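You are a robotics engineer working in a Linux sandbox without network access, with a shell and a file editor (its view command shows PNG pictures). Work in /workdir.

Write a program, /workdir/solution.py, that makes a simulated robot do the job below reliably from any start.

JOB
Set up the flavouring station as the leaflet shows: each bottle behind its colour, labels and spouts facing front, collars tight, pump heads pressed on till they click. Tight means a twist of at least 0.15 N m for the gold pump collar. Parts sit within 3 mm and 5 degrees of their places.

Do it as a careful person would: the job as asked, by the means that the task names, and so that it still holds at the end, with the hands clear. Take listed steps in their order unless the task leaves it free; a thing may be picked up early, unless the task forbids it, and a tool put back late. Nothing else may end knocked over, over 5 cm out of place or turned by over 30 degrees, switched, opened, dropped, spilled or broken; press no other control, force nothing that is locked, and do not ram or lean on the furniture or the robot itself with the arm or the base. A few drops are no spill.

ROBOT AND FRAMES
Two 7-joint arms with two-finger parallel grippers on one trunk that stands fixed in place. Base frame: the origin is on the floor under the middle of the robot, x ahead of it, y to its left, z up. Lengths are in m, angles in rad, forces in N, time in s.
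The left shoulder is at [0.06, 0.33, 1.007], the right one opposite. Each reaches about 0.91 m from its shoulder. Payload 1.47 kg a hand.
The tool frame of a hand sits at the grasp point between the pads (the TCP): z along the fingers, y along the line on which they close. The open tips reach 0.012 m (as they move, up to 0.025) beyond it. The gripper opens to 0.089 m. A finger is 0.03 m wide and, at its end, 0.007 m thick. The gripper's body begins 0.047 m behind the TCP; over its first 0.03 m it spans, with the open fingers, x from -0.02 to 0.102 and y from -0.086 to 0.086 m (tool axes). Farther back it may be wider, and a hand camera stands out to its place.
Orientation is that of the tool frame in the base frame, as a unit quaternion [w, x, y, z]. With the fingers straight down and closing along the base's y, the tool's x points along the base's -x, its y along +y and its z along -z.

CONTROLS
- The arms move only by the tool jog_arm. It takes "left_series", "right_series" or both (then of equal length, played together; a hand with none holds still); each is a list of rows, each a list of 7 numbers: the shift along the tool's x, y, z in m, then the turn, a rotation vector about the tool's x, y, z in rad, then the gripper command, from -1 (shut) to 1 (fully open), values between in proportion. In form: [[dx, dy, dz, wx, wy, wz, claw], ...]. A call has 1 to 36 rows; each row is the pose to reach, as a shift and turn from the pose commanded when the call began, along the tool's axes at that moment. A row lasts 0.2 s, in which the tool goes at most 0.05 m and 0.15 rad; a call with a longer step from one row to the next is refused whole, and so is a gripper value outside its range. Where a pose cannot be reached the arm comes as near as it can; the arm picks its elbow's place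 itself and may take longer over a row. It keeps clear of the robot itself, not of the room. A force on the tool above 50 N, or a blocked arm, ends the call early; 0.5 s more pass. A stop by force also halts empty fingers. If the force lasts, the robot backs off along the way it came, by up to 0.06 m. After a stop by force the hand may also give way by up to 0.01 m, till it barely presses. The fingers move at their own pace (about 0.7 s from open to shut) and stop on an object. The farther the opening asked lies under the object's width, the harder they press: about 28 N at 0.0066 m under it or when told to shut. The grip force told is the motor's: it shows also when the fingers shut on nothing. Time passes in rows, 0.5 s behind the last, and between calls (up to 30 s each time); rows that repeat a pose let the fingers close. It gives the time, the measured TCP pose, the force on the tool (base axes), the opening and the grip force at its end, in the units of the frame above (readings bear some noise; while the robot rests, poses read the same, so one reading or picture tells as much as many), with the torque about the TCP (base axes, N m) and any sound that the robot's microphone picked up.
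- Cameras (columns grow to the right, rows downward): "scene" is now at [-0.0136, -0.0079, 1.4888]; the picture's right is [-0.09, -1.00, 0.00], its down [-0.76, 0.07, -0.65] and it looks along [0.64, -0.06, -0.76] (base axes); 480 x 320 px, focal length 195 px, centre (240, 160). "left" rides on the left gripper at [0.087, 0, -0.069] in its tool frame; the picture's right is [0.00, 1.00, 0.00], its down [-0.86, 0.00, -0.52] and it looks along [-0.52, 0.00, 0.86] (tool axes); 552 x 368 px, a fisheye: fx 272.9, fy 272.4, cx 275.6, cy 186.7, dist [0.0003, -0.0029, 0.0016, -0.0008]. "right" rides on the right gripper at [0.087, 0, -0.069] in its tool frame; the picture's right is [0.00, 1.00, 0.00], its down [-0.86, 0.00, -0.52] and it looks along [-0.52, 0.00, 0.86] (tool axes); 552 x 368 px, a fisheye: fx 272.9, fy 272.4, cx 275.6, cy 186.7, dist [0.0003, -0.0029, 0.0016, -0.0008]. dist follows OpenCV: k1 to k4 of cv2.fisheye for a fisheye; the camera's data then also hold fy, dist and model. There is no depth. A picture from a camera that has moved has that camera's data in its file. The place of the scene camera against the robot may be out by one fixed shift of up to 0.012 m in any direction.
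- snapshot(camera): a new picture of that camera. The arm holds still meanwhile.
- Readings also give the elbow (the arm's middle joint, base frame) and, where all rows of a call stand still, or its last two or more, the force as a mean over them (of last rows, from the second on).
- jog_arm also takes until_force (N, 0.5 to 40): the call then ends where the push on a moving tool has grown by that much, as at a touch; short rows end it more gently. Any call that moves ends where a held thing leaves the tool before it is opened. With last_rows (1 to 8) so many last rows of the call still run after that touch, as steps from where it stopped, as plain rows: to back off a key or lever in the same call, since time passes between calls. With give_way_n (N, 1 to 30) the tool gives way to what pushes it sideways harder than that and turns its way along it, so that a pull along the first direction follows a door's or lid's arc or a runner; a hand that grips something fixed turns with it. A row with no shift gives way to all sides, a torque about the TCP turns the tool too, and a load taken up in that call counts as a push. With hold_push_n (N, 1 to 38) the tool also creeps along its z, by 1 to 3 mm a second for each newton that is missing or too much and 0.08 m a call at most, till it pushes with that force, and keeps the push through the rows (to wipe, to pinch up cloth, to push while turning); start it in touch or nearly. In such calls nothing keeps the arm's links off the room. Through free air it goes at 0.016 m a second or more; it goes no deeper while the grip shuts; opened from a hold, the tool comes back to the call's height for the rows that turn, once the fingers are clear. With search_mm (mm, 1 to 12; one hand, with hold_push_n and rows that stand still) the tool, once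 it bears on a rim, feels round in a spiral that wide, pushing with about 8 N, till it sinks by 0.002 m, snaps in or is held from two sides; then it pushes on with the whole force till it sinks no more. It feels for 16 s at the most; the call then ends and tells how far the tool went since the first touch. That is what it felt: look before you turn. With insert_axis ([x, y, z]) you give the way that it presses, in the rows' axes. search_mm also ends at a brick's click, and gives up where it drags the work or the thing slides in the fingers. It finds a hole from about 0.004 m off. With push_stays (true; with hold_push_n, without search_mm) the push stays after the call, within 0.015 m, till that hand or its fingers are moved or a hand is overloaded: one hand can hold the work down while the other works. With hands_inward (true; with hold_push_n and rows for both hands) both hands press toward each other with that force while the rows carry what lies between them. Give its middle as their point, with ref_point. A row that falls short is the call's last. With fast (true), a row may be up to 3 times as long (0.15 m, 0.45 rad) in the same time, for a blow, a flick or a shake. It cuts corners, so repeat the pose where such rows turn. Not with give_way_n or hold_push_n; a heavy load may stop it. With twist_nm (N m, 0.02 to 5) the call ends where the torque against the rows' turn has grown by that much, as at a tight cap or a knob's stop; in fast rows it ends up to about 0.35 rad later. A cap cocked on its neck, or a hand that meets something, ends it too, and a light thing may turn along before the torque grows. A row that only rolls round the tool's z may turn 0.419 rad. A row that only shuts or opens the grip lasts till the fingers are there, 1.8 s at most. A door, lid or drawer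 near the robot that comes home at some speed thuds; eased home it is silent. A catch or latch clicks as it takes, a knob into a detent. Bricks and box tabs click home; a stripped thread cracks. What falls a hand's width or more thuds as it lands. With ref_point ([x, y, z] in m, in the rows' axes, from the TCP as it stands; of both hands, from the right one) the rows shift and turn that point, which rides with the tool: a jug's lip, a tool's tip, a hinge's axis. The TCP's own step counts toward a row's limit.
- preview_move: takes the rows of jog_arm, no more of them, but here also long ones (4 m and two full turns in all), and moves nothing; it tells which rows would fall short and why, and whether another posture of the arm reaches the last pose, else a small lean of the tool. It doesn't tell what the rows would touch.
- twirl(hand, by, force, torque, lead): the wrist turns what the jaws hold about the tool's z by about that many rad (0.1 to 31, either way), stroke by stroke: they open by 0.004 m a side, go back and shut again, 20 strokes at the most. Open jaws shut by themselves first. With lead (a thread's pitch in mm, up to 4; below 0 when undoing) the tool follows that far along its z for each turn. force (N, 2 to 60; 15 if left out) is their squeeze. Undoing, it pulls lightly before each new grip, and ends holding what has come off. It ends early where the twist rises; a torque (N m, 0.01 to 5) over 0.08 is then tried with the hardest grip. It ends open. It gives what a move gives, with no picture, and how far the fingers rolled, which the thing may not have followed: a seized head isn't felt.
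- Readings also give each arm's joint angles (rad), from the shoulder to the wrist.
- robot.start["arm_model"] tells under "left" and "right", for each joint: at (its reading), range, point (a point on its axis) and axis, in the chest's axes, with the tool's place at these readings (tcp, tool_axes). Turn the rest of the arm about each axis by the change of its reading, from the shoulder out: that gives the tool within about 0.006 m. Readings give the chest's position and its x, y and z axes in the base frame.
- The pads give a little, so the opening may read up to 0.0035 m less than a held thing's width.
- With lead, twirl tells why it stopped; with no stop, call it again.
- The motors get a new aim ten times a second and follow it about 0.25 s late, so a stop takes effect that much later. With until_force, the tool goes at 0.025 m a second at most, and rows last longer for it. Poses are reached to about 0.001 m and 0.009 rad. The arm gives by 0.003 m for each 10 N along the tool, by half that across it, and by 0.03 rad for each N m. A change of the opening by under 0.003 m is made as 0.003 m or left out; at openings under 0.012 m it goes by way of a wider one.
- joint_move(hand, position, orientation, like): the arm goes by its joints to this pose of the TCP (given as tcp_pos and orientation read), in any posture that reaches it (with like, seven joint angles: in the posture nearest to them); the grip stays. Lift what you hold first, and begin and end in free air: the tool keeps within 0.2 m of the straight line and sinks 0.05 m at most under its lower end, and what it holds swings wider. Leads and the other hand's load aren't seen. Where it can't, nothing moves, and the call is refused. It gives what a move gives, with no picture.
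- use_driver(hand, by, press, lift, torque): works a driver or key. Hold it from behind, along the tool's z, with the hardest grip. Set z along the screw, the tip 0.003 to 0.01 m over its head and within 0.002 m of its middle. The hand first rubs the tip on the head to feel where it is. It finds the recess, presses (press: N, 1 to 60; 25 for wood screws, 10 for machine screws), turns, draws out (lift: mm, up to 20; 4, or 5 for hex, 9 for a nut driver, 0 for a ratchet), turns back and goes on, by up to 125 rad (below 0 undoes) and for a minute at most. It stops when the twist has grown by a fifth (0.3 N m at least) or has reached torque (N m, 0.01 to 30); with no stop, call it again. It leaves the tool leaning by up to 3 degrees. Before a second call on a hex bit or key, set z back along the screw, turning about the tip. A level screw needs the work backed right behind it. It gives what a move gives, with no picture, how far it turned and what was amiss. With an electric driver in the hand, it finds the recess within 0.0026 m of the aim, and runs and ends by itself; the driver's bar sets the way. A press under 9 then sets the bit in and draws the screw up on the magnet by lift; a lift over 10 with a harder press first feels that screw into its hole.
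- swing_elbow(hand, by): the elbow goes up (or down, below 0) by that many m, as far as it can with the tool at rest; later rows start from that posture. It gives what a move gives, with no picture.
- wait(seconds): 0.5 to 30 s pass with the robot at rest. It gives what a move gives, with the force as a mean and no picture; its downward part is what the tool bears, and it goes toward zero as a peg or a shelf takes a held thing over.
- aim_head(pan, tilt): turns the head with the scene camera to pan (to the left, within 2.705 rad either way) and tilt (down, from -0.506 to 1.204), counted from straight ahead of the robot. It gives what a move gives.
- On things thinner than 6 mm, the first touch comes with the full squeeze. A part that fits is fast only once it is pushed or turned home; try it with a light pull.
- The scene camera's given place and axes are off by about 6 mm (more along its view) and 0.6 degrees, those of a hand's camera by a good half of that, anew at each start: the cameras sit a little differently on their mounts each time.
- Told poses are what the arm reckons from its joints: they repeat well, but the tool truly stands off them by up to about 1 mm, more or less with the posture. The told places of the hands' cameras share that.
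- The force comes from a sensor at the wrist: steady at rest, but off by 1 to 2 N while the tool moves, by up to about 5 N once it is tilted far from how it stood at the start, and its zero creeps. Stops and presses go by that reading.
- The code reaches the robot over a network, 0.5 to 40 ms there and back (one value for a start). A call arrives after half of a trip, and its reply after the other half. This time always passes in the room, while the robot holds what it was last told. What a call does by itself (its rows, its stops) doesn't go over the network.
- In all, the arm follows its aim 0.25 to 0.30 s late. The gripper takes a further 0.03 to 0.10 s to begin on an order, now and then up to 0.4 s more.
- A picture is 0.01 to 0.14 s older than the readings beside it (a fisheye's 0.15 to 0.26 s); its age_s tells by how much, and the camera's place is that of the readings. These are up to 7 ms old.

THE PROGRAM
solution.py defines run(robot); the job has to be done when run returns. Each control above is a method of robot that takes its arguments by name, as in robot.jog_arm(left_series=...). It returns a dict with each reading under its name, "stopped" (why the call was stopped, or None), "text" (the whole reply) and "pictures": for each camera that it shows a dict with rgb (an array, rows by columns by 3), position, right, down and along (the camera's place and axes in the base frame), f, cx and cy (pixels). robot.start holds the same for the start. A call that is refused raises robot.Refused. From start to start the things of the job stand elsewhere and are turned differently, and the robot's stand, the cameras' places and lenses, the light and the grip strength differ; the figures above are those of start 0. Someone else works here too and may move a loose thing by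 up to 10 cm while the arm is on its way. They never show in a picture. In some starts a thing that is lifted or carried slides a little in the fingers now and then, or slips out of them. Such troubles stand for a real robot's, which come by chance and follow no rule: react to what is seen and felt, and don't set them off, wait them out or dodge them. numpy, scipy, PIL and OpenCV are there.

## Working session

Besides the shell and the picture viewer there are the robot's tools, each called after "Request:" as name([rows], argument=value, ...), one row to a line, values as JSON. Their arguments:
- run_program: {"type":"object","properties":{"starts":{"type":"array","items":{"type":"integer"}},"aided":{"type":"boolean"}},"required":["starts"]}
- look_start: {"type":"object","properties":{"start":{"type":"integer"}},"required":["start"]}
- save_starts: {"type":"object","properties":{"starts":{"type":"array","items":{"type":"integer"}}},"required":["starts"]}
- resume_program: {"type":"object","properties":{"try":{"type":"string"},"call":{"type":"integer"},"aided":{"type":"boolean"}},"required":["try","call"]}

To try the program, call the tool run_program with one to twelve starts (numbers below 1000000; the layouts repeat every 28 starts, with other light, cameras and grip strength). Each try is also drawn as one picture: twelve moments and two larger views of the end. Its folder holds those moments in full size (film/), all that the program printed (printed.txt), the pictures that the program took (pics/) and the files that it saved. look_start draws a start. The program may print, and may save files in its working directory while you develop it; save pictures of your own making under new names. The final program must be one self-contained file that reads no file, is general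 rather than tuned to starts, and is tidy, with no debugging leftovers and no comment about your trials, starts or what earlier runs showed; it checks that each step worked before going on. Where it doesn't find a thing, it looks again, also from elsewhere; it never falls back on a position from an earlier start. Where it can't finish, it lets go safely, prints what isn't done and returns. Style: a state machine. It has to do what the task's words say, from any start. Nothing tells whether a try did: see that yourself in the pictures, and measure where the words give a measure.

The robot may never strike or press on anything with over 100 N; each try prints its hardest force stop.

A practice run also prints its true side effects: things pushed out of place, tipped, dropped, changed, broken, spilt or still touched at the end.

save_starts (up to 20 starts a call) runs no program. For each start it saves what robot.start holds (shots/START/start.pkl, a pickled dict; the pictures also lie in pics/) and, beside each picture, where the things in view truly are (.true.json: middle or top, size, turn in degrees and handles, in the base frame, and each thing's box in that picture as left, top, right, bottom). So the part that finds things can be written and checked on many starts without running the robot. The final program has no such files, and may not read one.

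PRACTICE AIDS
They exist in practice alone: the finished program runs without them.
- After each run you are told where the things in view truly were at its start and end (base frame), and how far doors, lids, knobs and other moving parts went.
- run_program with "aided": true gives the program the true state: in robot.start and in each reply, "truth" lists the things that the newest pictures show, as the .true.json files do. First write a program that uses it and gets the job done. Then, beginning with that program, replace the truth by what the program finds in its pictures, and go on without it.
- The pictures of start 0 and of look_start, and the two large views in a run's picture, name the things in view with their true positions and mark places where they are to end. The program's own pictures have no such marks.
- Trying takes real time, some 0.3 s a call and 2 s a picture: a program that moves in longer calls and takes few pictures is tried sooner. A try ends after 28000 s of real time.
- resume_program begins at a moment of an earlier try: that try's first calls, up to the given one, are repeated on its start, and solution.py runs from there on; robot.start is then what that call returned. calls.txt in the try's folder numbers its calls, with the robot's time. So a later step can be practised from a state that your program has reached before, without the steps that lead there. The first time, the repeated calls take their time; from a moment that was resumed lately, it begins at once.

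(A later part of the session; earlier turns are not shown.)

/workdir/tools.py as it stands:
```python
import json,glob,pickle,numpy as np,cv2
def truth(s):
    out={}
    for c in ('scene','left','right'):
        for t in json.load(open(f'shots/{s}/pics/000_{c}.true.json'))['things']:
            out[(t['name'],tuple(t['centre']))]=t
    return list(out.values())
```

View /workdir/v/s0_scene.png

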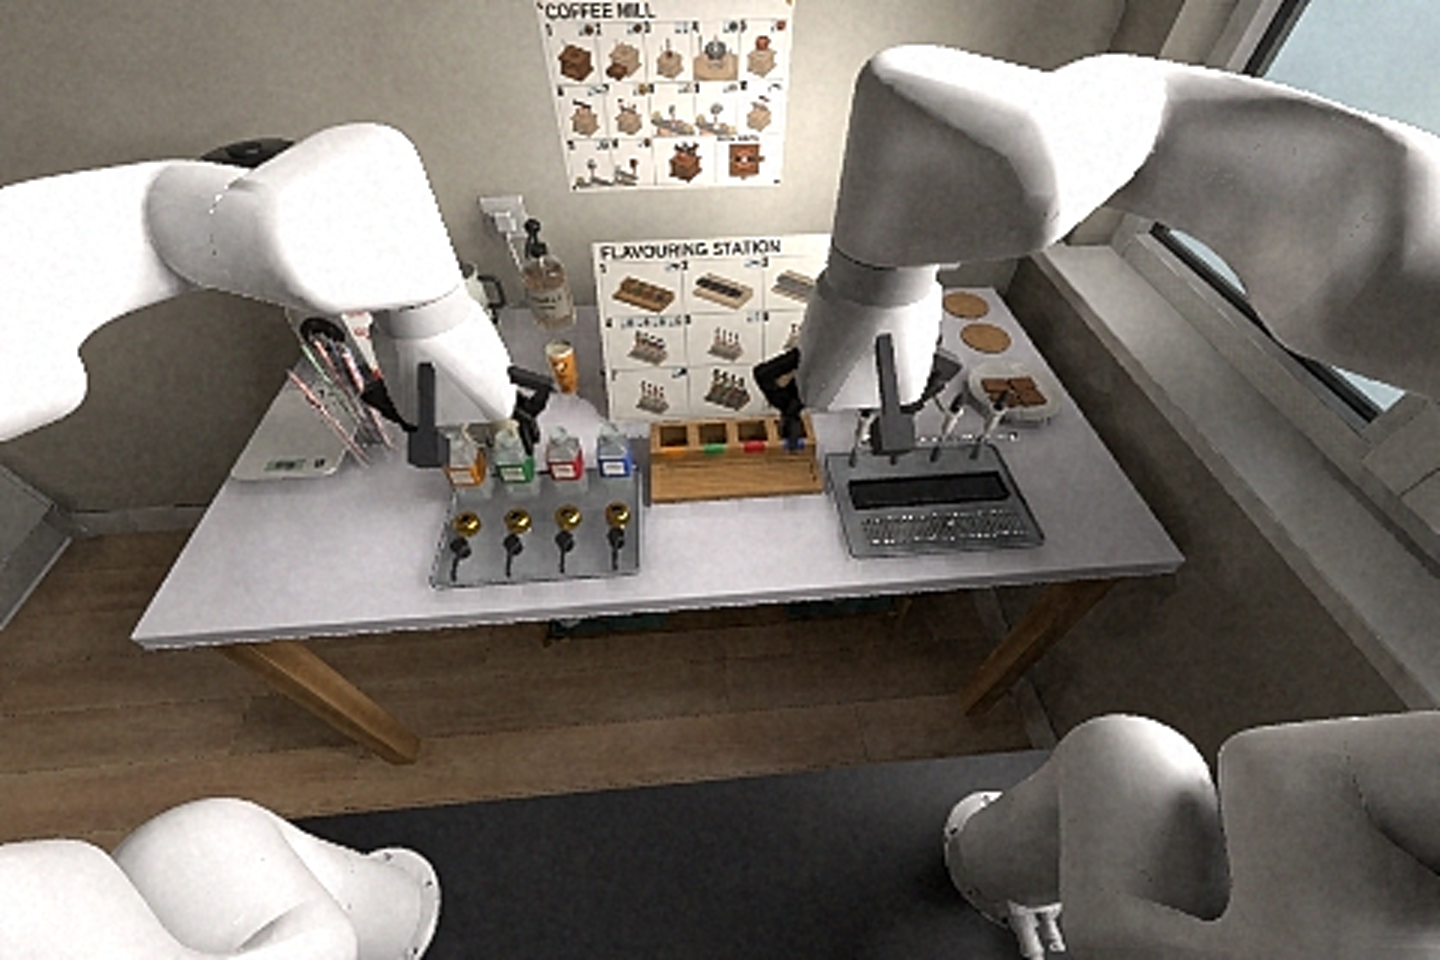

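View /workdir/v/s0_right.png

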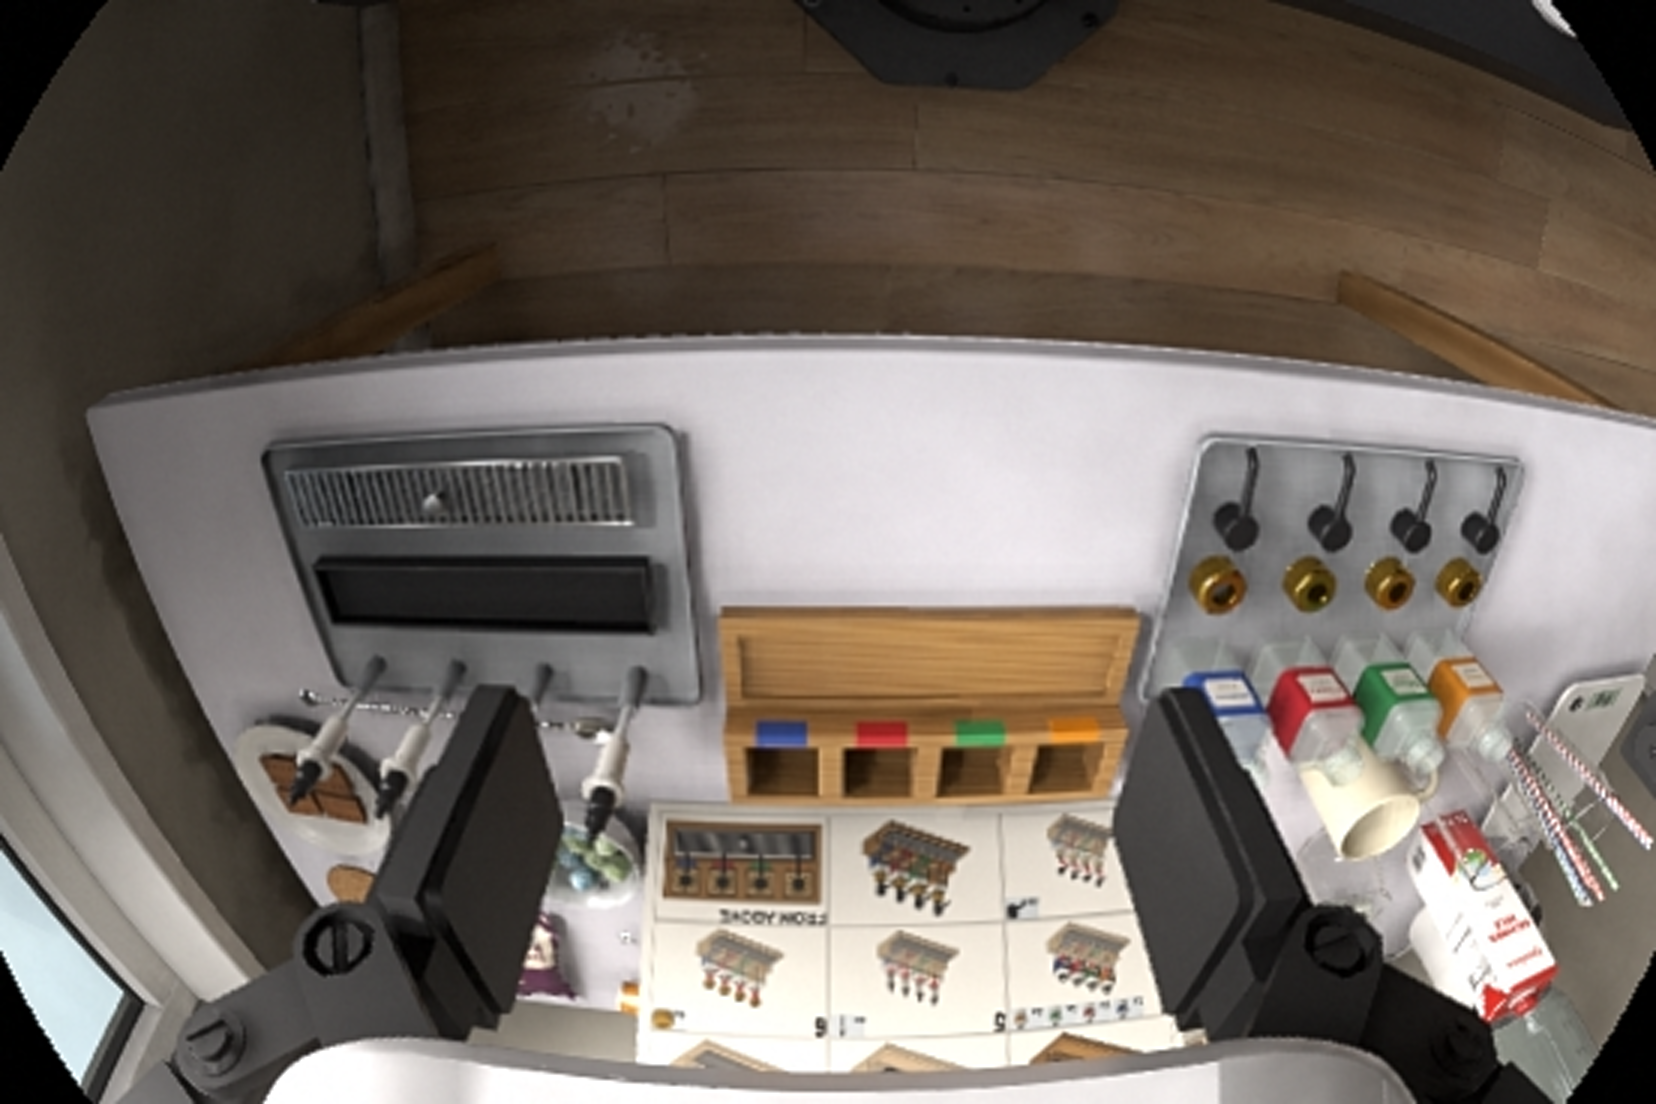

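Request:
save_starts(starts=[20,21,22,23,24,25,26,27,28,29,30,31,32,33,34,35,36,37,38,39])

```text
shots/20: start.pkl, pics/000_scene.true.json, pics/000_right.true.json, pics/000_left.true.json
shots/21: start.pkl, pics/000_scene.true.json, pics/000_right.true.json, pics/000_left.true.json
shots/22: start.pkl, pics/000_scene.true.json, pics/000_right.true.json, pics/000_left.true.json
shots/23: start.pkl, pics/000_scene.true.json, pics/000_right.true.json, pics/000_left.true.json
shots/24: start.pkl, pics/000_scene.true.json, pics/000_right.true.json, pics/000_left.true.json
shots/25: start.pkl, pics/000_scene.true.json, pics/000_right.true.json, pics/000_left.true.json
shots/26: start.pkl, pics/000_scene.true.json, pics/000_right.true.json, pics/000_left.true.json
shots/27: start.pkl, pics/000_scene.true.json, pics/000_right.true.json, pics/000_left.true.json
shots/28: start.pkl, pics/000_scene.true.json, pics/000_right.true.json, pics/000_left.true.json
shots/29: start.pkl, pics/000_scene.true.json, pics/000_right.true.json, pics/000_left.true.json
shots/30: start.pkl, pics/000_scene.true.json, pics/000_right.true.json, pics/000_left.true.json
shots/31: start.pkl, pics/000_scene.true.json, pics/000_right.true.json, pics/000_left.true.json
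shots/32: start.pkl, pics/000_scene.true.json, pics/000_right.true.json, pics/000_left.true.json
shots/33: start.pkl, pics/000_scene.true.json, pics/000_right.true.json, pics/000_left.true.json
shots/34: start.pkl, pics/000_scene.true.json, pics/000_right.true.json, pics/000_left.true.json
shots/35: start.pkl, pics/000_scene.true.json, pics/000_right.true.json, pics/000_left.true.json
shots/36: start.pkl, pics/000_scene.true.json, pics/000_right.true.json, pics/000_left.true.json
shots/37: start.pkl, pics/000_scene.true.json, pics/000_right.true.json, pics/000_left.true.json
shots/38: start.pkl, pics/000_scene.true.json, pics/000_right.true.json, pics/000_left.true.json
shots/39: start.pkl, pics/000_scene.true.json, pics/000_right.true.json, pics/000_left.true.json
```

```bash
cd /workdir; python3 -c "
from tools import *
for s in range(20,40):
    T=truth(s); d=pickle.load(open(f'shots/{s}/start.pkl','rb'))
    print('---',s,len(T),d['left_tcp_pos'],d['right_tcp_pos'],d['head pan, tilt'])
    for t in T:
        if any(w in t['name'] for w in ('stand','caramel','drip')): print('  ',t['name'],t['centre'],t['size'],t['yaw'],t['foot_top_z'],t['tilt'])
for k in range(3):
  ims=[cv2.resize(cv2.imread(f'shots/{s}/pics/000_scene.png')[40:230,40:440],None,fx=1.6,fy=1.6,interpolation=cv2.INTER_CUBIC) for s in range(12*k,12*k+12)]
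  for i,im in enumerate(ims): cv2.putText(im,str(12*k+i),(5,25),0,0.9,(0,0,255),2)
  cv2.imwrite(f'v/m{k}.png',np.vstack([np.hstack(ims[3*i:3*i+3]) for i in range(4)]))
"
```

```text
--- 20 16 [0.3861, 0.2547, 1.1223] [0.3836, -0.0771, 1.0797] [0.033, 0.855]
   oak syrup stand [0.69, 0.005, 0.773] [0.276, 0.144, 0.046] -90.0 [0.75, 0.796] 0
   square caramel bottle [0.667, 0.424, 0.816] [0.048, 0.048, 0.124] -90.0 [0.754, 0.878] 0
   black drip pan [0.605, -0.3, 0.762] [0.25, 0.052, 0.016] -90.0 [0.754, 0.77] 0
   steel drip grate [0.511, -0.254, 0.774] [0.242, 0.044, 0.025] -100.0 [0.761, 0.788] 1
--- 21 16 [0.3415, 0.6145, 1.1061] [0.3745, -0.1135, 1.0792] [-0.127, 0.833]
   oak syrup stand [0.74, -0.045, 0.773] [0.276, 0.144, 0.046] -90.0 [0.75, 0.796] 0
   square caramel bottle [0.717, 0.374, 0.816] [0.048, 0.048, 0.124] -90.0 [0.754, 0.878] 0
   black drip pan [0.64, -0.371, 0.762] [0.25, 0.052, 0.016] -93.0 [0.754, 0.77] 0
   steel drip grate [0.562, -0.368, 0.773] [0.242, 0.044, 0.025] -93.0 [0.761, 0.786] 0
--- 22 16 [0.3866, 0.2552, 1.1115] [0.4426, -0.1341, 1.0148] [0.005, 0.89]
   oak syrup stand [0.64, 0.005, 0.773] [0.276, 0.144, 0.046] -90.0 [0.75, 0.796] 0
   square caramel bottle [0.599, 0.441, 0.816] [0.048, 0.048, 0.124] -87.0 [0.754, 0.878] 0
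   black drip pan [0.554, -0.312, 0.762] [0.25, 0.052, 0.016] -90.0 [0.754, 0.77] 0
   steel drip grate [0.476, -0.312, 0.773] [0.242, 0.044, 0.025] -90.0 [0.761, 0.786] 0
--- 23 16 [0.4267, 0.3057, 1.0532] [0.3848, -0.0724, 1.1043] [0.136, 0.693]
   oak syrup stand [0.69, 0.105, 0.773] [0.276, 0.144, 0.046] -90.0 [0.75, 0.796] 0
   square caramel bottle [0.652, 0.543, 0.816] [0.048, 0.048, 0.124] -91.0 [0.754, 0.878] 0
   black drip pan [0.599, -0.215, 0.762] [0.25, 0.052, 0.016] -92.0 [0.754, 0.77] 0
   steel drip grate [0.51, -0.246, 0.774] [0.242, 0.044, 0.025] -105.0 [0.76, 0.788] 1
--- 24 16 [0.4202, 0.1934, 1.0881] [0.3839, -0.0779, 1.089] [-0.056, 0.829]
   oak syrup stand [0.74, 0.005, 0.773] [0.276, 0.144, 0.046] -90.0 [0.75, 0.796] 0
   square caramel bottle [0.712, 0.427, 0.816] [0.048, 0.048, 0.124] -94.0 [0.754, 0.878] 0
   black drip pan [0.655, -0.3, 0.762] [0.25, 0.052, 0.016] -90.0 [0.754, 0.77] 0
   steel drip grate [0.577, -0.3, 0.773] [0.242, 0.044, 0.025] -90.0 [0.761, 0.786] 0
--- 25 16 [0.4846, 0.3249, 1.0149] [0.4458, -0.1245, 1.0322] [-0.066, 0.867]
   oak syrup stand [0.64, 0.005, 0.773] [0.276, 0.144, 0.046] -90.0 [0.75, 0.796] 0
   square caramel bottle [0.598, 0.449, 0.816] [0.048, 0.048, 0.124] -88.0 [0.754, 0.878] 0
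   black drip pan [0.555, -0.3, 0.762] [0.25, 0.052, 0.016] -90.0 [0.754, 0.77] 0
   steel drip grate [0.437, -0.363, 0.769] [0.242, 0.044, 0.025] -82.0 [0.75, 0.788] 17
--- 26 16 [0.3585, 0.293, 1.0885] [0.3869, -0.0626, 1.1183] [0.188, 0.913]
   oak syrup stand [0.64, 0.105, 0.773] [0.276, 0.144, 0.046] -90.0 [0.75, 0.796] 0
   square caramel bottle [0.617, 0.524, 0.816] [0.048, 0.048, 0.124] -90.0 [0.754, 0.878] 0
   black drip pan [0.542, -0.221, 0.762] [0.25, 0.052, 0.016] -93.0 [0.754, 0.77] 0
   steel drip grate [0.464, -0.217, 0.773] [0.242, 0.044, 0.025] -93.0 [0.761, 0.786] 0
--- 27 16 [0.3736, 0.2728, 1.1025] [0.4625, -0.0123, 1.0563] [0.105, 0.84]
   oak syrup stand [0.69, 0.105, 0.773] [0.276, 0.144, 0.046] -90.0 [0.75, 0.796] 0
   square caramel bottle [0.664, 0.549, 0.816] [0.048, 0.048, 0.124] -93.0 [0.754, 0.878] 0
   black drip pan [0.589, -0.212, 0.762] [0.25, 0.052, 0.016] -89.0 [0.754, 0.77] 0
   steel drip grate [0.511, -0.213, 0.773] [0.242, 0.044, 0.025] -89.0 [0.761, 0.786] 0
--- 28 16 [0.4429, 0.1335, 1.0126] [0.4141, -0.2051, 1.0694] [-0.164, 0.895]
   oak syrup stand [0.64, -0.095, 0.773] [0.276, 0.144, 0.046] -90.0 [0.75, 0.796] 0
   square caramel bottle [0.617, 0.324, 0.816] [0.048, 0.048, 0.124] -90.0 [0.754, 0.878] 0
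   black drip pan [0.555, -0.4, 0.762] [0.25, 0.052, 0.016] -90.0 [0.754, 0.77] 0
   steel drip grate [0.477, -0.4, 0.773] [0.242, 0.044, 0.025] -90.0 [0.761, 0.786] 0
--- 29 16 [0.4558, 0.3006, 1.0415] [0.4479, -0.1168, 1.0405] [0.12, 0.906]
   oak syrup stand [0.64, 0.055, 0.773] [0.276, 0.144, 0.046] -90.0 [0.75, 0.796] 0
   square caramel bottle [0.593, 0.499, 0.816] [0.048, 0.048, 0.124] -89.0 [0.754, 0.878] 0
   black drip pan [0.54, -0.262, 0.762] [0.25, 0.052, 0.016] -88.0 [0.754, 0.77] 0
   steel drip grate [0.462, -0.265, 0.773] [0.242, 0.044, 0.025] -88.0 [0.761, 0.786] 0
--- 30 16 [0.3612, 0.1516, 1.0936] [0.4302, -0.1704, 1.0618] [-0.127, 0.899]
   oak syrup stand [0.64, -0.095, 0.773] [0.276, 0.144, 0.046] -90.0 [0.75, 0.796] 0
   square caramel bottle [0.598, 0.353, 0.816] [0.048, 0.048, 0.124] -86.0 [0.754, 0.878] 0
   black drip pan [0.539, -0.41, 0.762] [0.25, 0.052, 0.016] -87.0 [0.754, 0.77] 0
   steel drip grate [0.461, -0.414, 0.773] [0.242, 0.044, 0.025] -87.0 [0.761, 0.786] 0
--- 31 16 [0.3002, 0.6508, 1.1072] [0.3879, -0.0567, 1.0982] [0.122, 0.618]
   oak syrup stand [0.74, 0.055, 0.773] [0.276, 0.144, 0.046] -90.0 [0.75, 0.796] 0
   square caramel bottle [0.717, 0.474, 0.816] [0.048, 0.048, 0.124] -90.0 [0.754, 0.878] 0
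   black drip pan [0.65, -0.295, 0.762] [0.25, 0.052, 0.016] -91.0 [0.754, 0.77] 0
   steel drip grate [0.572, -0.293, 0.773] [0.242, 0.044, 0.025] -91.0 [0.761, 0.786] 0
--- 32 16 [0.2865, 0.66, 1.1205] [0.5085, -0.0843, 1.021] [0.016, 0.862]
   oak syrup stand [0.64, 0.055, 0.773] [0.276, 0.144, 0.046] -90.0 [0.75, 0.796] 0
   square caramel bottle [0.617, 0.474, 0.816] [0.048, 0.048, 0.124] -90.0 [0.754, 0.878] 0
   black drip pan [0.555, -0.25, 0.762] [0.25, 0.052, 0.016] -90.0 [0.754, 0.77] 0
   steel drip grate [0.477, -0.25, 0.773] [0.242, 0.044, 0.025] -90.0 [0.761, 0.786] 0
--- 33 16 [0.2682, 0.6726, 1.0903] [0.4601, -0.0501, 1.1095] [0.178, 0.691]
   oak syrup stand [0.69, 0.105, 0.773] [0.276, 0.144, 0.046] -90.0 [0.75, 0.796] 0
   square caramel bottle [0.667, 0.524, 0.816] [0.048, 0.048, 0.124] -90.0 [0.754, 0.878] 0
   black drip pan [0.604, -0.202, 0.762] [0.25, 0.052, 0.016] -90.0 [0.754, 0.77] 0
   steel drip grate [0.526, -0.201, 0.773] [0.242, 0.044, 0.025] -90.0 [0.761, 0.786] 0
--- 34 16 [0.4562, 0.294, 1.0386] [0.4568, -0.0713, 1.0134] [0.105, 0.805]
   oak syrup stand [0.74, 0.055, 0.773] [0.276, 0.144, 0.046] -90.0 [0.75, 0.796] 0
   square caramel bottle [0.717, 0.474, 0.816] [0.048, 0.048, 0.124] -90.0 [0.754, 0.878] 0
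   black drip pan [0.642, -0.274, 0.762] [0.25, 0.052, 0.016] -92.0 [0.754, 0.77] 0
   steel drip grate [0.564, -0.271, 0.773] [0.242, 0.044, 0.025] -92.0 [0.761, 0.786] 0
--- 35 16 [0.3183, 0.6362, 1.0921] [0.3723, -0.1225, 1.0938] [-0.021, 0.813]
   oak syrup stand [0.74, 0.005, 0.773] [0.276, 0.144, 0.046] -90.0 [0.75, 0.796] 0
   square caramel bottle [0.714, 0.423, 0.816] [0.048, 0.048, 0.124] -92.0 [0.754, 0.878] 0
   black drip pan [0.655, -0.3, 0.762] [0.25, 0.052, 0.016] -90.0 [0.754, 0.77] 0
   steel drip grate [0.538, -0.224, 0.768] [0.242, 0.044, 0.025] 85.0 [0.75, 0.787] 17
--- 36 16 [0.5215, 0.3734, 1.0533] [0.3694, -0.1294, 1.0959] [0.03, 0.873]
   oak syrup stand [0.64, 0.005, 0.773] [0.276, 0.144, 0.046] -90.0 [0.75, 0.796] 0
   square caramel bottle [0.615, 0.432, 0.816] [0.048, 0.048, 0.124] -91.0 [0.754, 0.878] 0
   black drip pan [0.533, -0.309, 0.762] [0.25, 0.052, 0.016] -90.0 [0.754, 0.77] 0
   steel drip grate [0.455, -0.308, 0.773] [0.242, 0.044, 0.025] -90.0 [0.761, 0.786] 0
--- 37 16 [0.4565, 0.3383, 1.0242] [0.3872, -0.0579, 1.1185] [0.035, 0.864]
   oak syrup stand [0.64, 0.055, 0.773] [0.276, 0.144, 0.046] -90.0 [0.75, 0.796] 0
   square caramel bottle [0.602, 0.481, 0.816] [0.048, 0.048, 0.124] -88.0 [0.754, 0.878] 0
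   black drip pan [0.552, -0.267, 0.762] [0.25, 0.052, 0.016] -89.0 [0.754, 0.77] 0
   steel drip grate [0.474, -0.268, 0.773] [0.242, 0.044, 0.025] -89.0 [0.761, 0.786] 0
--- 38 16 [0.4265, 0.4129, 1.0419] [0.4514, -0.1026, 1.0429] [0.152, 0.834]
   oak syrup stand [0.74, 0.105, 0.773] [0.276, 0.144, 0.046] -90.0 [0.75, 0.796] 0
   square caramel bottle [0.706, 0.548, 0.816] [0.048, 0.048, 0.124] -90.0 [0.754, 0.878] 0
   black drip pan [0.655, -0.2, 0.762] [0.25, 0.052, 0.016] -90.0 [0.754, 0.77] 0
   steel drip grate [0.566, -0.041, 0.774] [0.242, 0.044, 0.025] -104.0 [0.75, 0.797] 5
--- 39 16 [0.3665, 0.1387, 1.0777] [0.3707, -0.1264, 1.0735] [0.014, 0.859]
   oak syrup stand [0.69, -0.045, 0.773] [0.276, 0.144, 0.046] -90.0 [0.75, 0.796] 0
   square caramel bottle [0.646, 0.389, 0.816] [0.048, 0.048, 0.124] -87.0 [0.754, 0.878] 0
   black drip pan [0.605, -0.35, 0.762] [0.25, 0.052, 0.016] -90.0 [0.754, 0.77] 0
   steel drip grate [0.527, -0.35, 0.773] [0.242, 0.044, 0.025] -90.0 [0.761, 0.786] 0
```

View /workdir/v/m0.png

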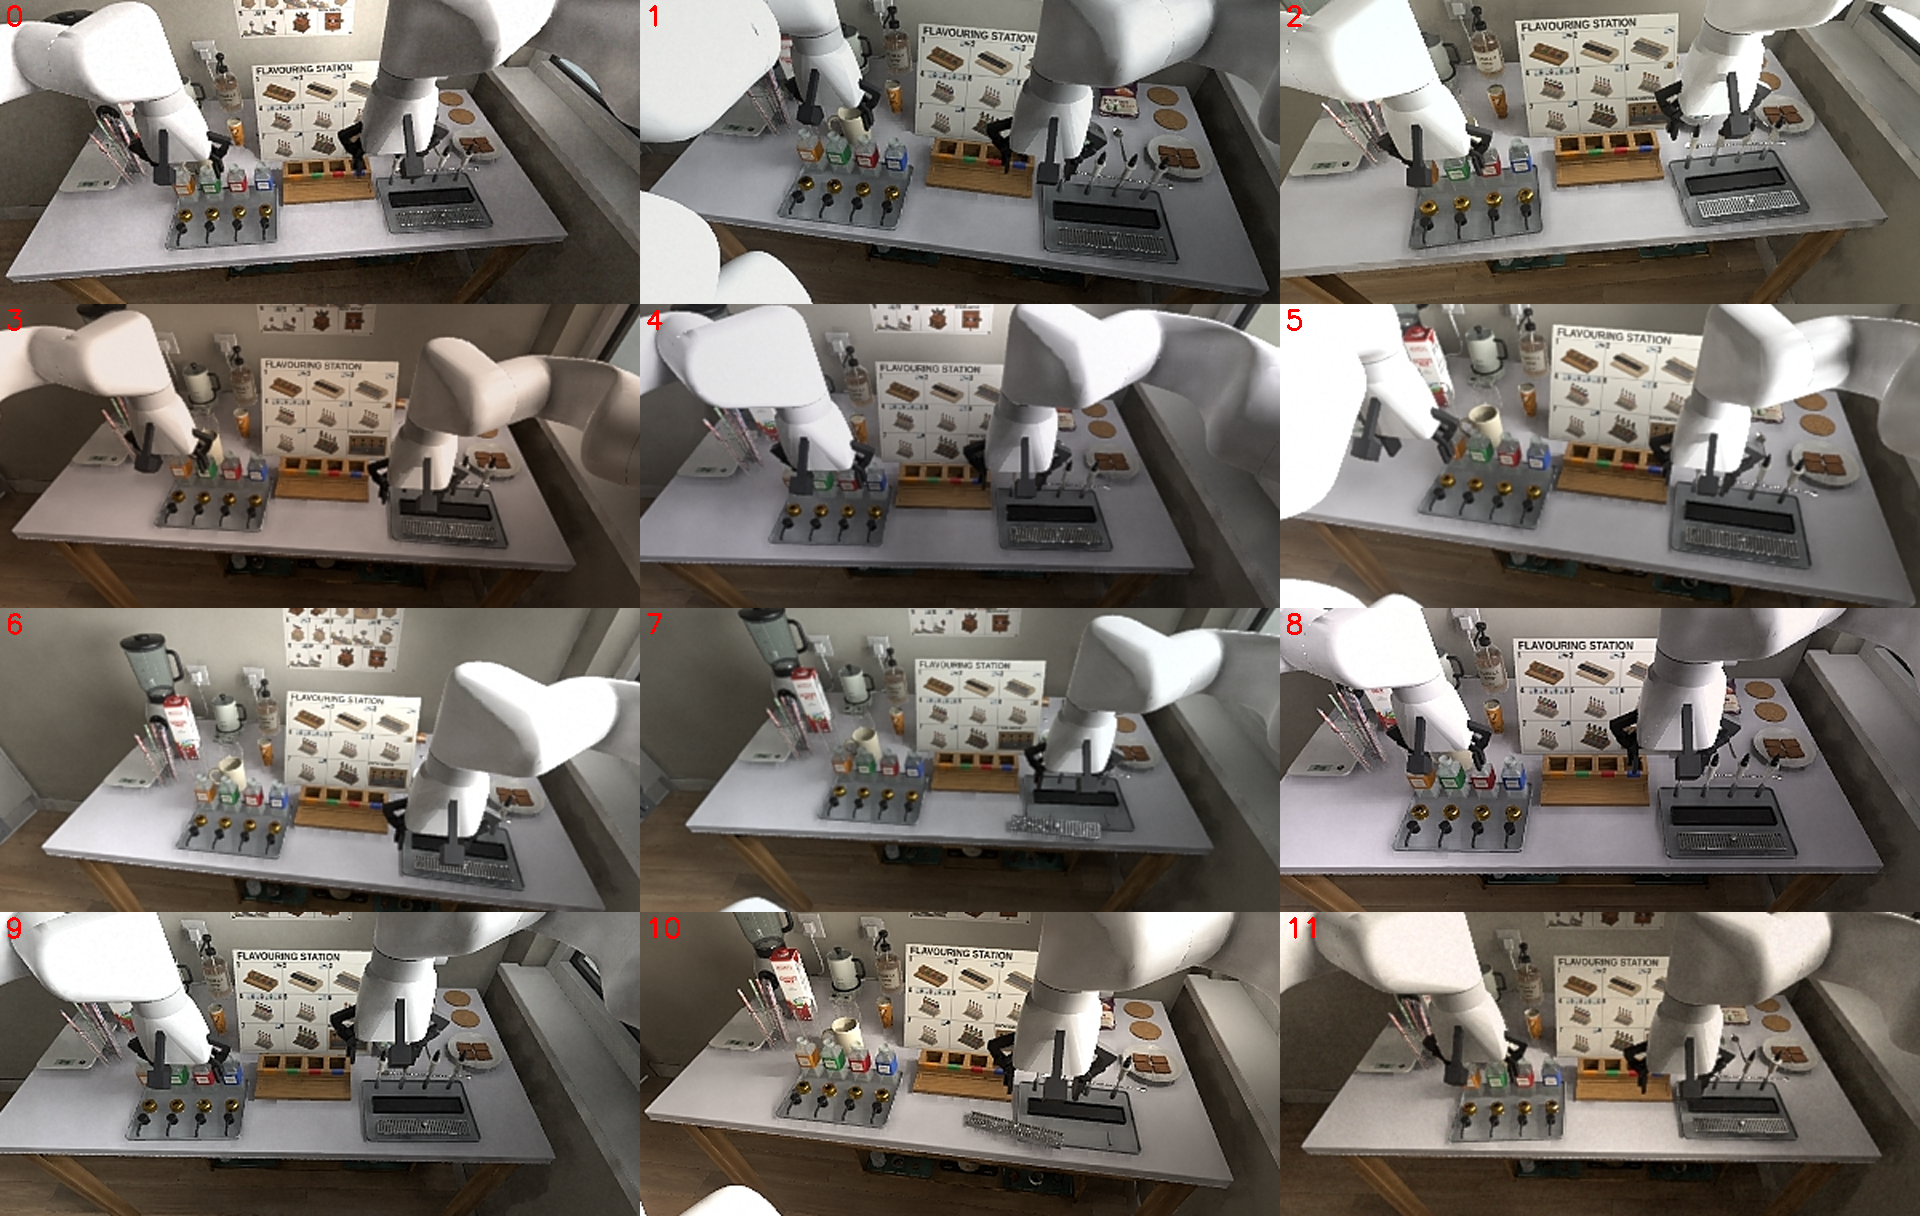

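View /workdir/v/m1.png

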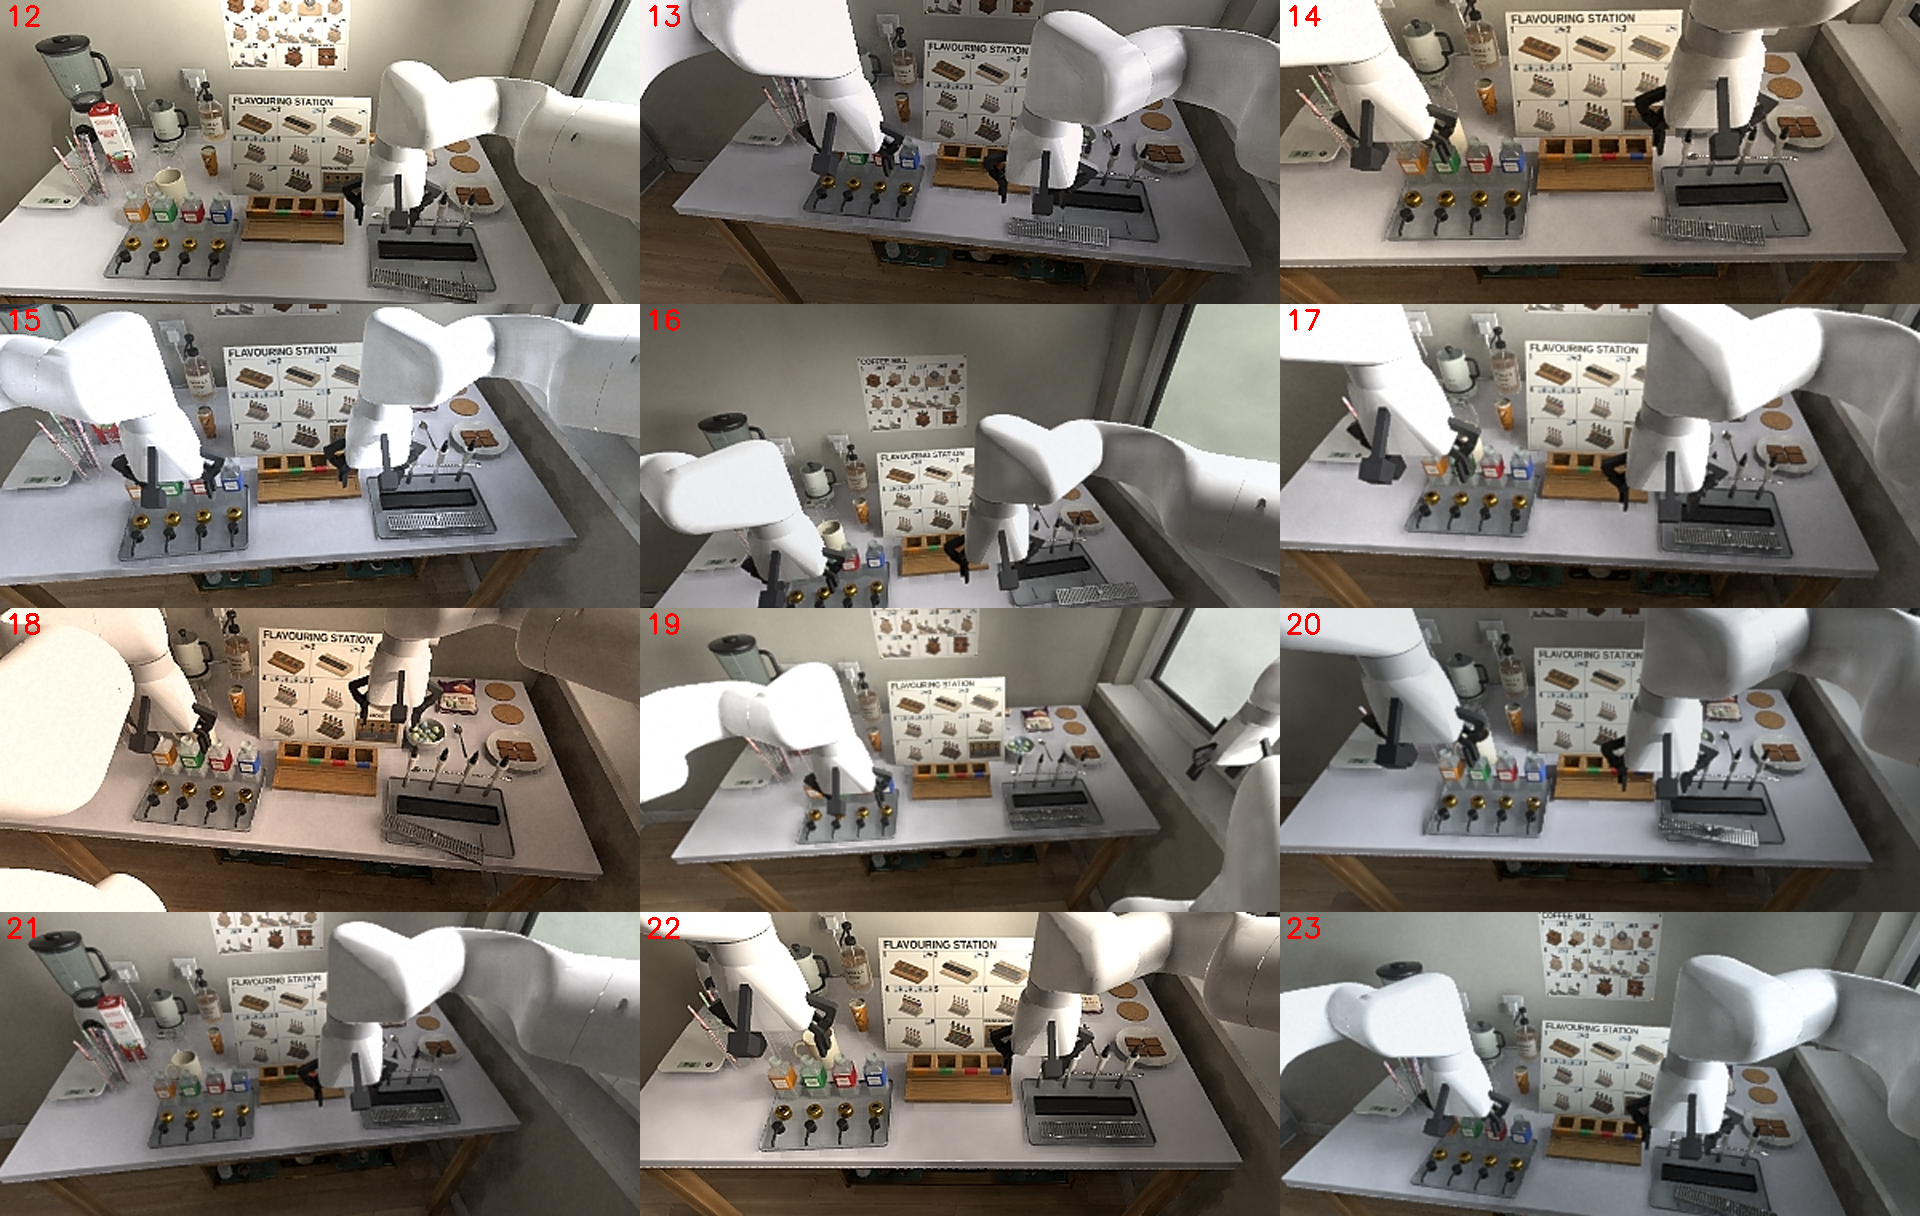

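```bash
cd /workdir
cat > lib0.py <<'E'
import numpy as np, cv2, pickle
from scipy.spatial.transform import Rotation as Rot
def q2R(q): return Rot.from_quat([q[1],q[2],q[3],q[0]]).as_matrix()
def R2q(R):
    x,y,z,w=Rot.from_matrix(R).as_quat(); return [float(w),float(x),float(y),float(z)]
def Rz(a): return Rot.from_rotvec([0,0,a]).as_matrix()
def Ry(a): return Rot.from_rotvec([0,a,0]).as_matrix()
def Rx(a): return Rot.from_rotvec([a,0,0]).as_matrix()
D=np.pi/180
def tool(yaw=0,tilt=0):
    "camera on the far side; fingers lean forward by tilt"
    return Rz(yaw*D)@Ry(-tilt*D)@np.diag([1.,-1,-1])
class Rb:
    def __init__(s,robot):
        s.r=robot; s.s=robot.start; s.g={h:min(1,s.s[h+'_opening']/0.0444-1) if s.s[h+'_grasp_force']<5 else -1 for h in('left','right')}; s.n=0; s.pics=[]
    def pose(s,h): return np.array(s.s[h+'_tcp_pos']),q2R(s.s[h+'_orientation'])
    def upd(s,r):
        s.s={**s.s,**r}; return r
    def rows(s,h,p,R,step=0.04,astep=0.13):
        p0,R0=s.pose(h); d=R0.T@(np.array(p)-p0); w=Rot.from_matrix(R0.T@R).as_rotvec()
        n=int(max(1,np.ceil(np.linalg.norm(d)/step),np.ceil(np.linalg.norm(w)/astep)))
        return [[*map(float,d*k/n),*map(float,w*k/n),s.g[h]] for k in range(1,n+1)]
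    def move(s,h,p,R=None,step=0.04,**kw):
        if R is None: R=s.pose(h)[1]
        while True:
            rows=s.rows(h,p,R,step)
            r=s.upd(s.r.jog_arm(**{h+'_series':rows[:36]},**kw))
            if r['stopped'] or len(rows)<=36: break
        pp,RR=s.pose(h); e=pp-p; a=np.linalg.norm(Rot.from_matrix(RR.T@R).as_rotvec())
        print(f"move {h} -> {np.round(pp,4)} err {np.round(e*1e3,1)} {a/D:.1f}deg F {r[h+'_wrist_force']} T {r[h+'_ft_torque']} op {r[h+'_opening']} stop {r['stopped']} snd {r.get('sound')}")
        return r
    def jmove(s,h,p,R,like=None):
        kw={} if like is None else {'like':like}
        try: r=s.upd(s.r.joint_move(hand=h,position=list(map(float,p)),orientation=R2q(R),**kw))
        except s.r.Refused as e: print('refused',e); return None
        print('jmove',h,r[h+'_tcp_pos'],r[h+'_joint angles'],r['stopped']); return r
    def grip(s,h,w,n=1):
        s.g[h]=float(np.clip(w/0.0444-1,-1,1))
        r=s.upd(s.r.jog_arm(**{h+'_series':[[0,0,0,0,0,0,s.g[h]]]*n}))
        print('grip',h,w,r[h+'_opening'],r[h+'_grasp_force'],r[h+'_wrist_force']); return r
    def snap(s,h,tag=''):
        r=s.r.snapshot(camera=h); p=dict(r['pictures'][h]); p['tag']=tag; p['cam']=h; p['truth']=r.get('truth')
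        if h!='scene': p['tcp'],p['R']=s.pose(h); p['opening']=s.s[h+'_opening']
        s.pics.append(p); return p
    def save(s): pickle.dump(s.pics,open('pics.pkl','wb'))
E
cat > exp1.py <<'E'
def run(robot):
    b=Rb(robot)
    T=robot.start['truth']; print(type(T))
    r=b.move('left',[0.40,0.30,1.08]); print(r['text']); print(r.keys()); print(r.get('pictures',{}).keys())
    b.jmove('left',[0.42,0.30,1.08],tool(0,0),like=[0,-0.3,0,2.0,0,1.3,0])
    b.jmove('right',[0.40,-0.20,1.08],tool(0,20),like=[0,-0.3,0,2.0,0,1.3,0])
    b.move('right',[0.58,-0.1,1.0],tool(0,80)); r=robot.snapshot(camera='right'); print(r['text'],r.keys()); b.snap('right','leaflet')
    b.move('right',[0.70,-0.18,0.98],tool(0,80)); b.snap('right','leaflet')
    b.move('right',[0.70,-0.02,0.98],tool(0,80)); b.snap('right','leaflet')
    b.move('right',[0.66,-0.1,0.90],tool(0,80)); b.snap('right','leaflet')
    b.move('right',[0.60,-0.1,0.88],tool(0,35)); b.snap('right','stand')
    b.move('right',[0.55,-0.1,0.95],tool(0,35))
    b.move('right',[0.45,-0.4,0.95],tool(0,35))
    b.move('right',[0.46,-0.4,0.84],tool(0,35)); b.snap('right','grate')
    b.move('right',[0.57,-0.4,0.84],tool(0,80)); b.snap('right','pumps')
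    b.move('right',[0.45,-0.4,0.95],tool(0,35))
    b.move('left',[0.48,0.21,0.84],tool(0,35)); b.snap('left','collars')
    b.move('left',[0.53,0.21,0.85],tool(0,80)); b.snap('left','bottles')
    b.move('left',[0.59,0.21,0.92],tool(0,35)); b.snap('left','bottles')
    b.save()
E
cat lib0.py exp1.py > solution.py
```

```text
(no output)
```

Request:
run_program(starts=[0], aided=true)

```text
start 0: the program ran to its end; ended at 35 s after 27 calls; force stops 0; side effects: none; picture: runs/004_start0/film.png
truly, at the start (base frame, m): oak syrup stand middle [0.64, -0.095, 0.773], turned -90.0 degrees; square caramel bottle middle [0.617, 0.324, 0.816], turned -90.0 degrees; square mint bottle middle [0.617, 0.248, 0.816], turned -90.0 degrees; square cherry bottle middle [0.617, 0.172, 0.816], turned -90.0 degrees; square blueberry bottle middle [0.617, 0.096, 0.816], turned -90.0 degrees; dip tube pump middle [0.625, -0.295, 0.829], turned -90.0 degrees; dip tube pump middle [0.625, -0.365, 0.829], turned -90.0 degrees; dip tube pump middle [0.625, -0.435, 0.829], turned -90.0 degrees; dip tube pump middle [0.625, -0.505, 0.829], turned -90.0 degrees; black drip pan middle [0.555, -0.4, 0.762], turned -90.0 degrees; steel drip grate middle [0.477, -0.4, 0.773], turned -90.0 degrees; gold pump collar middle [0.545, 0.324, 0.764], turned -90.0 degrees; gold pump collar middle [0.545, 0.248, 0.764], turned -90.0 degrees; gold pump collar middle [0.545, 0.172, 0.764], turned -90.0 degrees; gold pump collar middle [0.545, 0.096, 0.764], turned -90.0 degrees; black pump head middle [0.478, 0.324, 0.765], turned -90.0 degrees
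truly, at the end (base frame, m): oak syrup stand middle [0.64, -0.095, 0.773], turned -90.0 degrees; square caramel bottle middle [0.617, 0.324, 0.816], turned -90.0 degrees; square mint bottle middle [0.617, 0.248, 0.816], turned -90.0 degrees; square cherry bottle middle [0.617, 0.172, 0.816], turned -90.0 degrees; square blueberry bottle middle [0.617, 0.096, 0.816], turned -90.0 degrees; dip tube pump middle [0.625, -0.295, 0.829], turned -90.0 degrees; dip tube pump middle [0.625, -0.365, 0.829], turned -90.0 degrees; dip tube pump middle [0.625, -0.435, 0.829], turned -90.0 degrees; dip tube pump middle [0.625, -0.505, 0.829], turned -90.0 degrees; black drip pan middle [0.555, -0.4, 0.762], turned -90.0 degrees; steel drip grate middle [0.477, -0.4, 0.773], turned -90.0 degrees; gold pump collar middle [0.545, 0.324, 0.764], turned -90.0 degrees; gold pump collar middle [0.545, 0.248, 0.764], turned -90.0 degrees; gold pump collar middle [0.545, 0.172, 0.764], turned -90.0 degrees; gold pump collar middle [0.545, 0.096, 0.764], turned -90.0 degrees; black pump head middle [0.478, 0.324, 0.765], turned -90.0 degrees
ck', 'left_tcp_pos', 'left_orientation', 'left_wrist_force', 'left_ft_torque', 'left_opening', 'left_grasp_force', 'left_joint angles', 'left_elbow', 'right_tcp_pos', 'right_orientation', 'right_wrist_force', 'right_ft_torque', 'right_opening', 'right_grasp_force', 'right_joint angles', 'right_elbow', "left joints allow a turn about the tool's z of", 'chest position', 'chest axes', 'head pan, tilt', 'truth', 'pictures'])
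dict_keys([])
jmove left [0.4203, 0.3003, 1.0801] [0.087, -0.394, -0.002, 2.105, -0.003, 1.433, 0.084] None
jmove right [0.4001, -0.1997, 1.0799] [0.227, -0.661, 0.168, 2.396, -0.028, 1.077, 0.387] None
move right -> [ 0.5802 -0.0998  1.0003] err [0.2 0.2 0.3] 0.4deg F [-0.5, -0.2, -0.3] T [0.04, -0.1, 0.01] op 0.0888 stop None snd None
taken dict_keys(['stopped', 'text', 'taken', 'truth', 'pictures'])
move right -> [ 0.6999 -0.1799  0.981 ] err [-0.1  0.1  1. ] 0.1deg F [-0.7, 0.3, -0.7] T [0.03, -0.16, -0.07] op 0.0888 stop None snd None
move right -> [ 0.6997 -0.0209  0.9797] err [-0.3 -0.9 -0.3] 0.1deg F [0.1, 0.4, -0.3] T [0.03, -0.08, -0.07] op 0.0888 stop None snd None
move right -> [ 0.6602 -0.1     0.8997] err [ 0.2  0.  -0.3] 0.1deg F [-0.1, -0.1, -0.8] T [0.04, -0.15, -0.01] op 0.0888 stop None snd None
move right -> [ 0.6006 -0.0989  0.8797] err [ 0.6  1.1 -0.3] 0.3deg F [-0.2, 0.2, -0.4] T [0.0, -0.07, -0.03] op 0.0888 stop None snd None
move right -> [ 0.5499 -0.1     0.949 ] err [-0.1  0.  -1. ] 0.2deg F [-0.4, 0.1, -0.5] T [0.0, -0.1, -0.03] op 0.0888 stop None snd None
move right -> [ 0.4493 -0.3994  0.9522] err [-0.7  0.6  2.2] 0.4deg F [-0.2, -0.1, 0.1] T [0.02, -0.02, -0.02] op 0.0888 stop None snd None
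move right -> [ 0.461  -0.4017  0.8408] err [ 1.  -1.7  0.8] 0.5deg F [-0.4, 0.3, -0.3] T [-0.03, -0.08, -0.05] op 0.0888 stop None snd None
move right -> [ 0.5583 -0.4002  0.8405] err [-11.7  -0.2   0.5] 5.4deg F [-0.4, 0.1, -0.2] T [0.03, -0.08, -0.03] op 0.0888 stop None snd None
move right -> [ 0.4486 -0.3993  0.9491] err [-1.4  0.7 -0.9] 0.4deg F [-0.4, 0.5, -0.5] T [-0.05, -0.08, -0.05] op 0.0888 stop None snd None
move left -> [0.4799 0.2091 0.8402] err [-0.1 -0.9  0.2] 0.5deg F [-0.1, 0.2, 0.0] T [-0.06, -0.04, -0.02] op 0.0888 stop None snd None
move left -> [0.5302 0.211  0.8497] err [ 0.2  1.  -0.3] 0.6deg F [-0.4, 0.0, 0.1] T [-0.1, -0.08, -0.03] op 0.0888 stop None snd None
move left -> [0.5899 0.2076 0.9202] err [-0.1 -2.4  0.2] 0.2deg F [-0.2, 0.1, 0.1] T [-0.07, -0.04, -0.02] op 0.0888 stop None snd None
```

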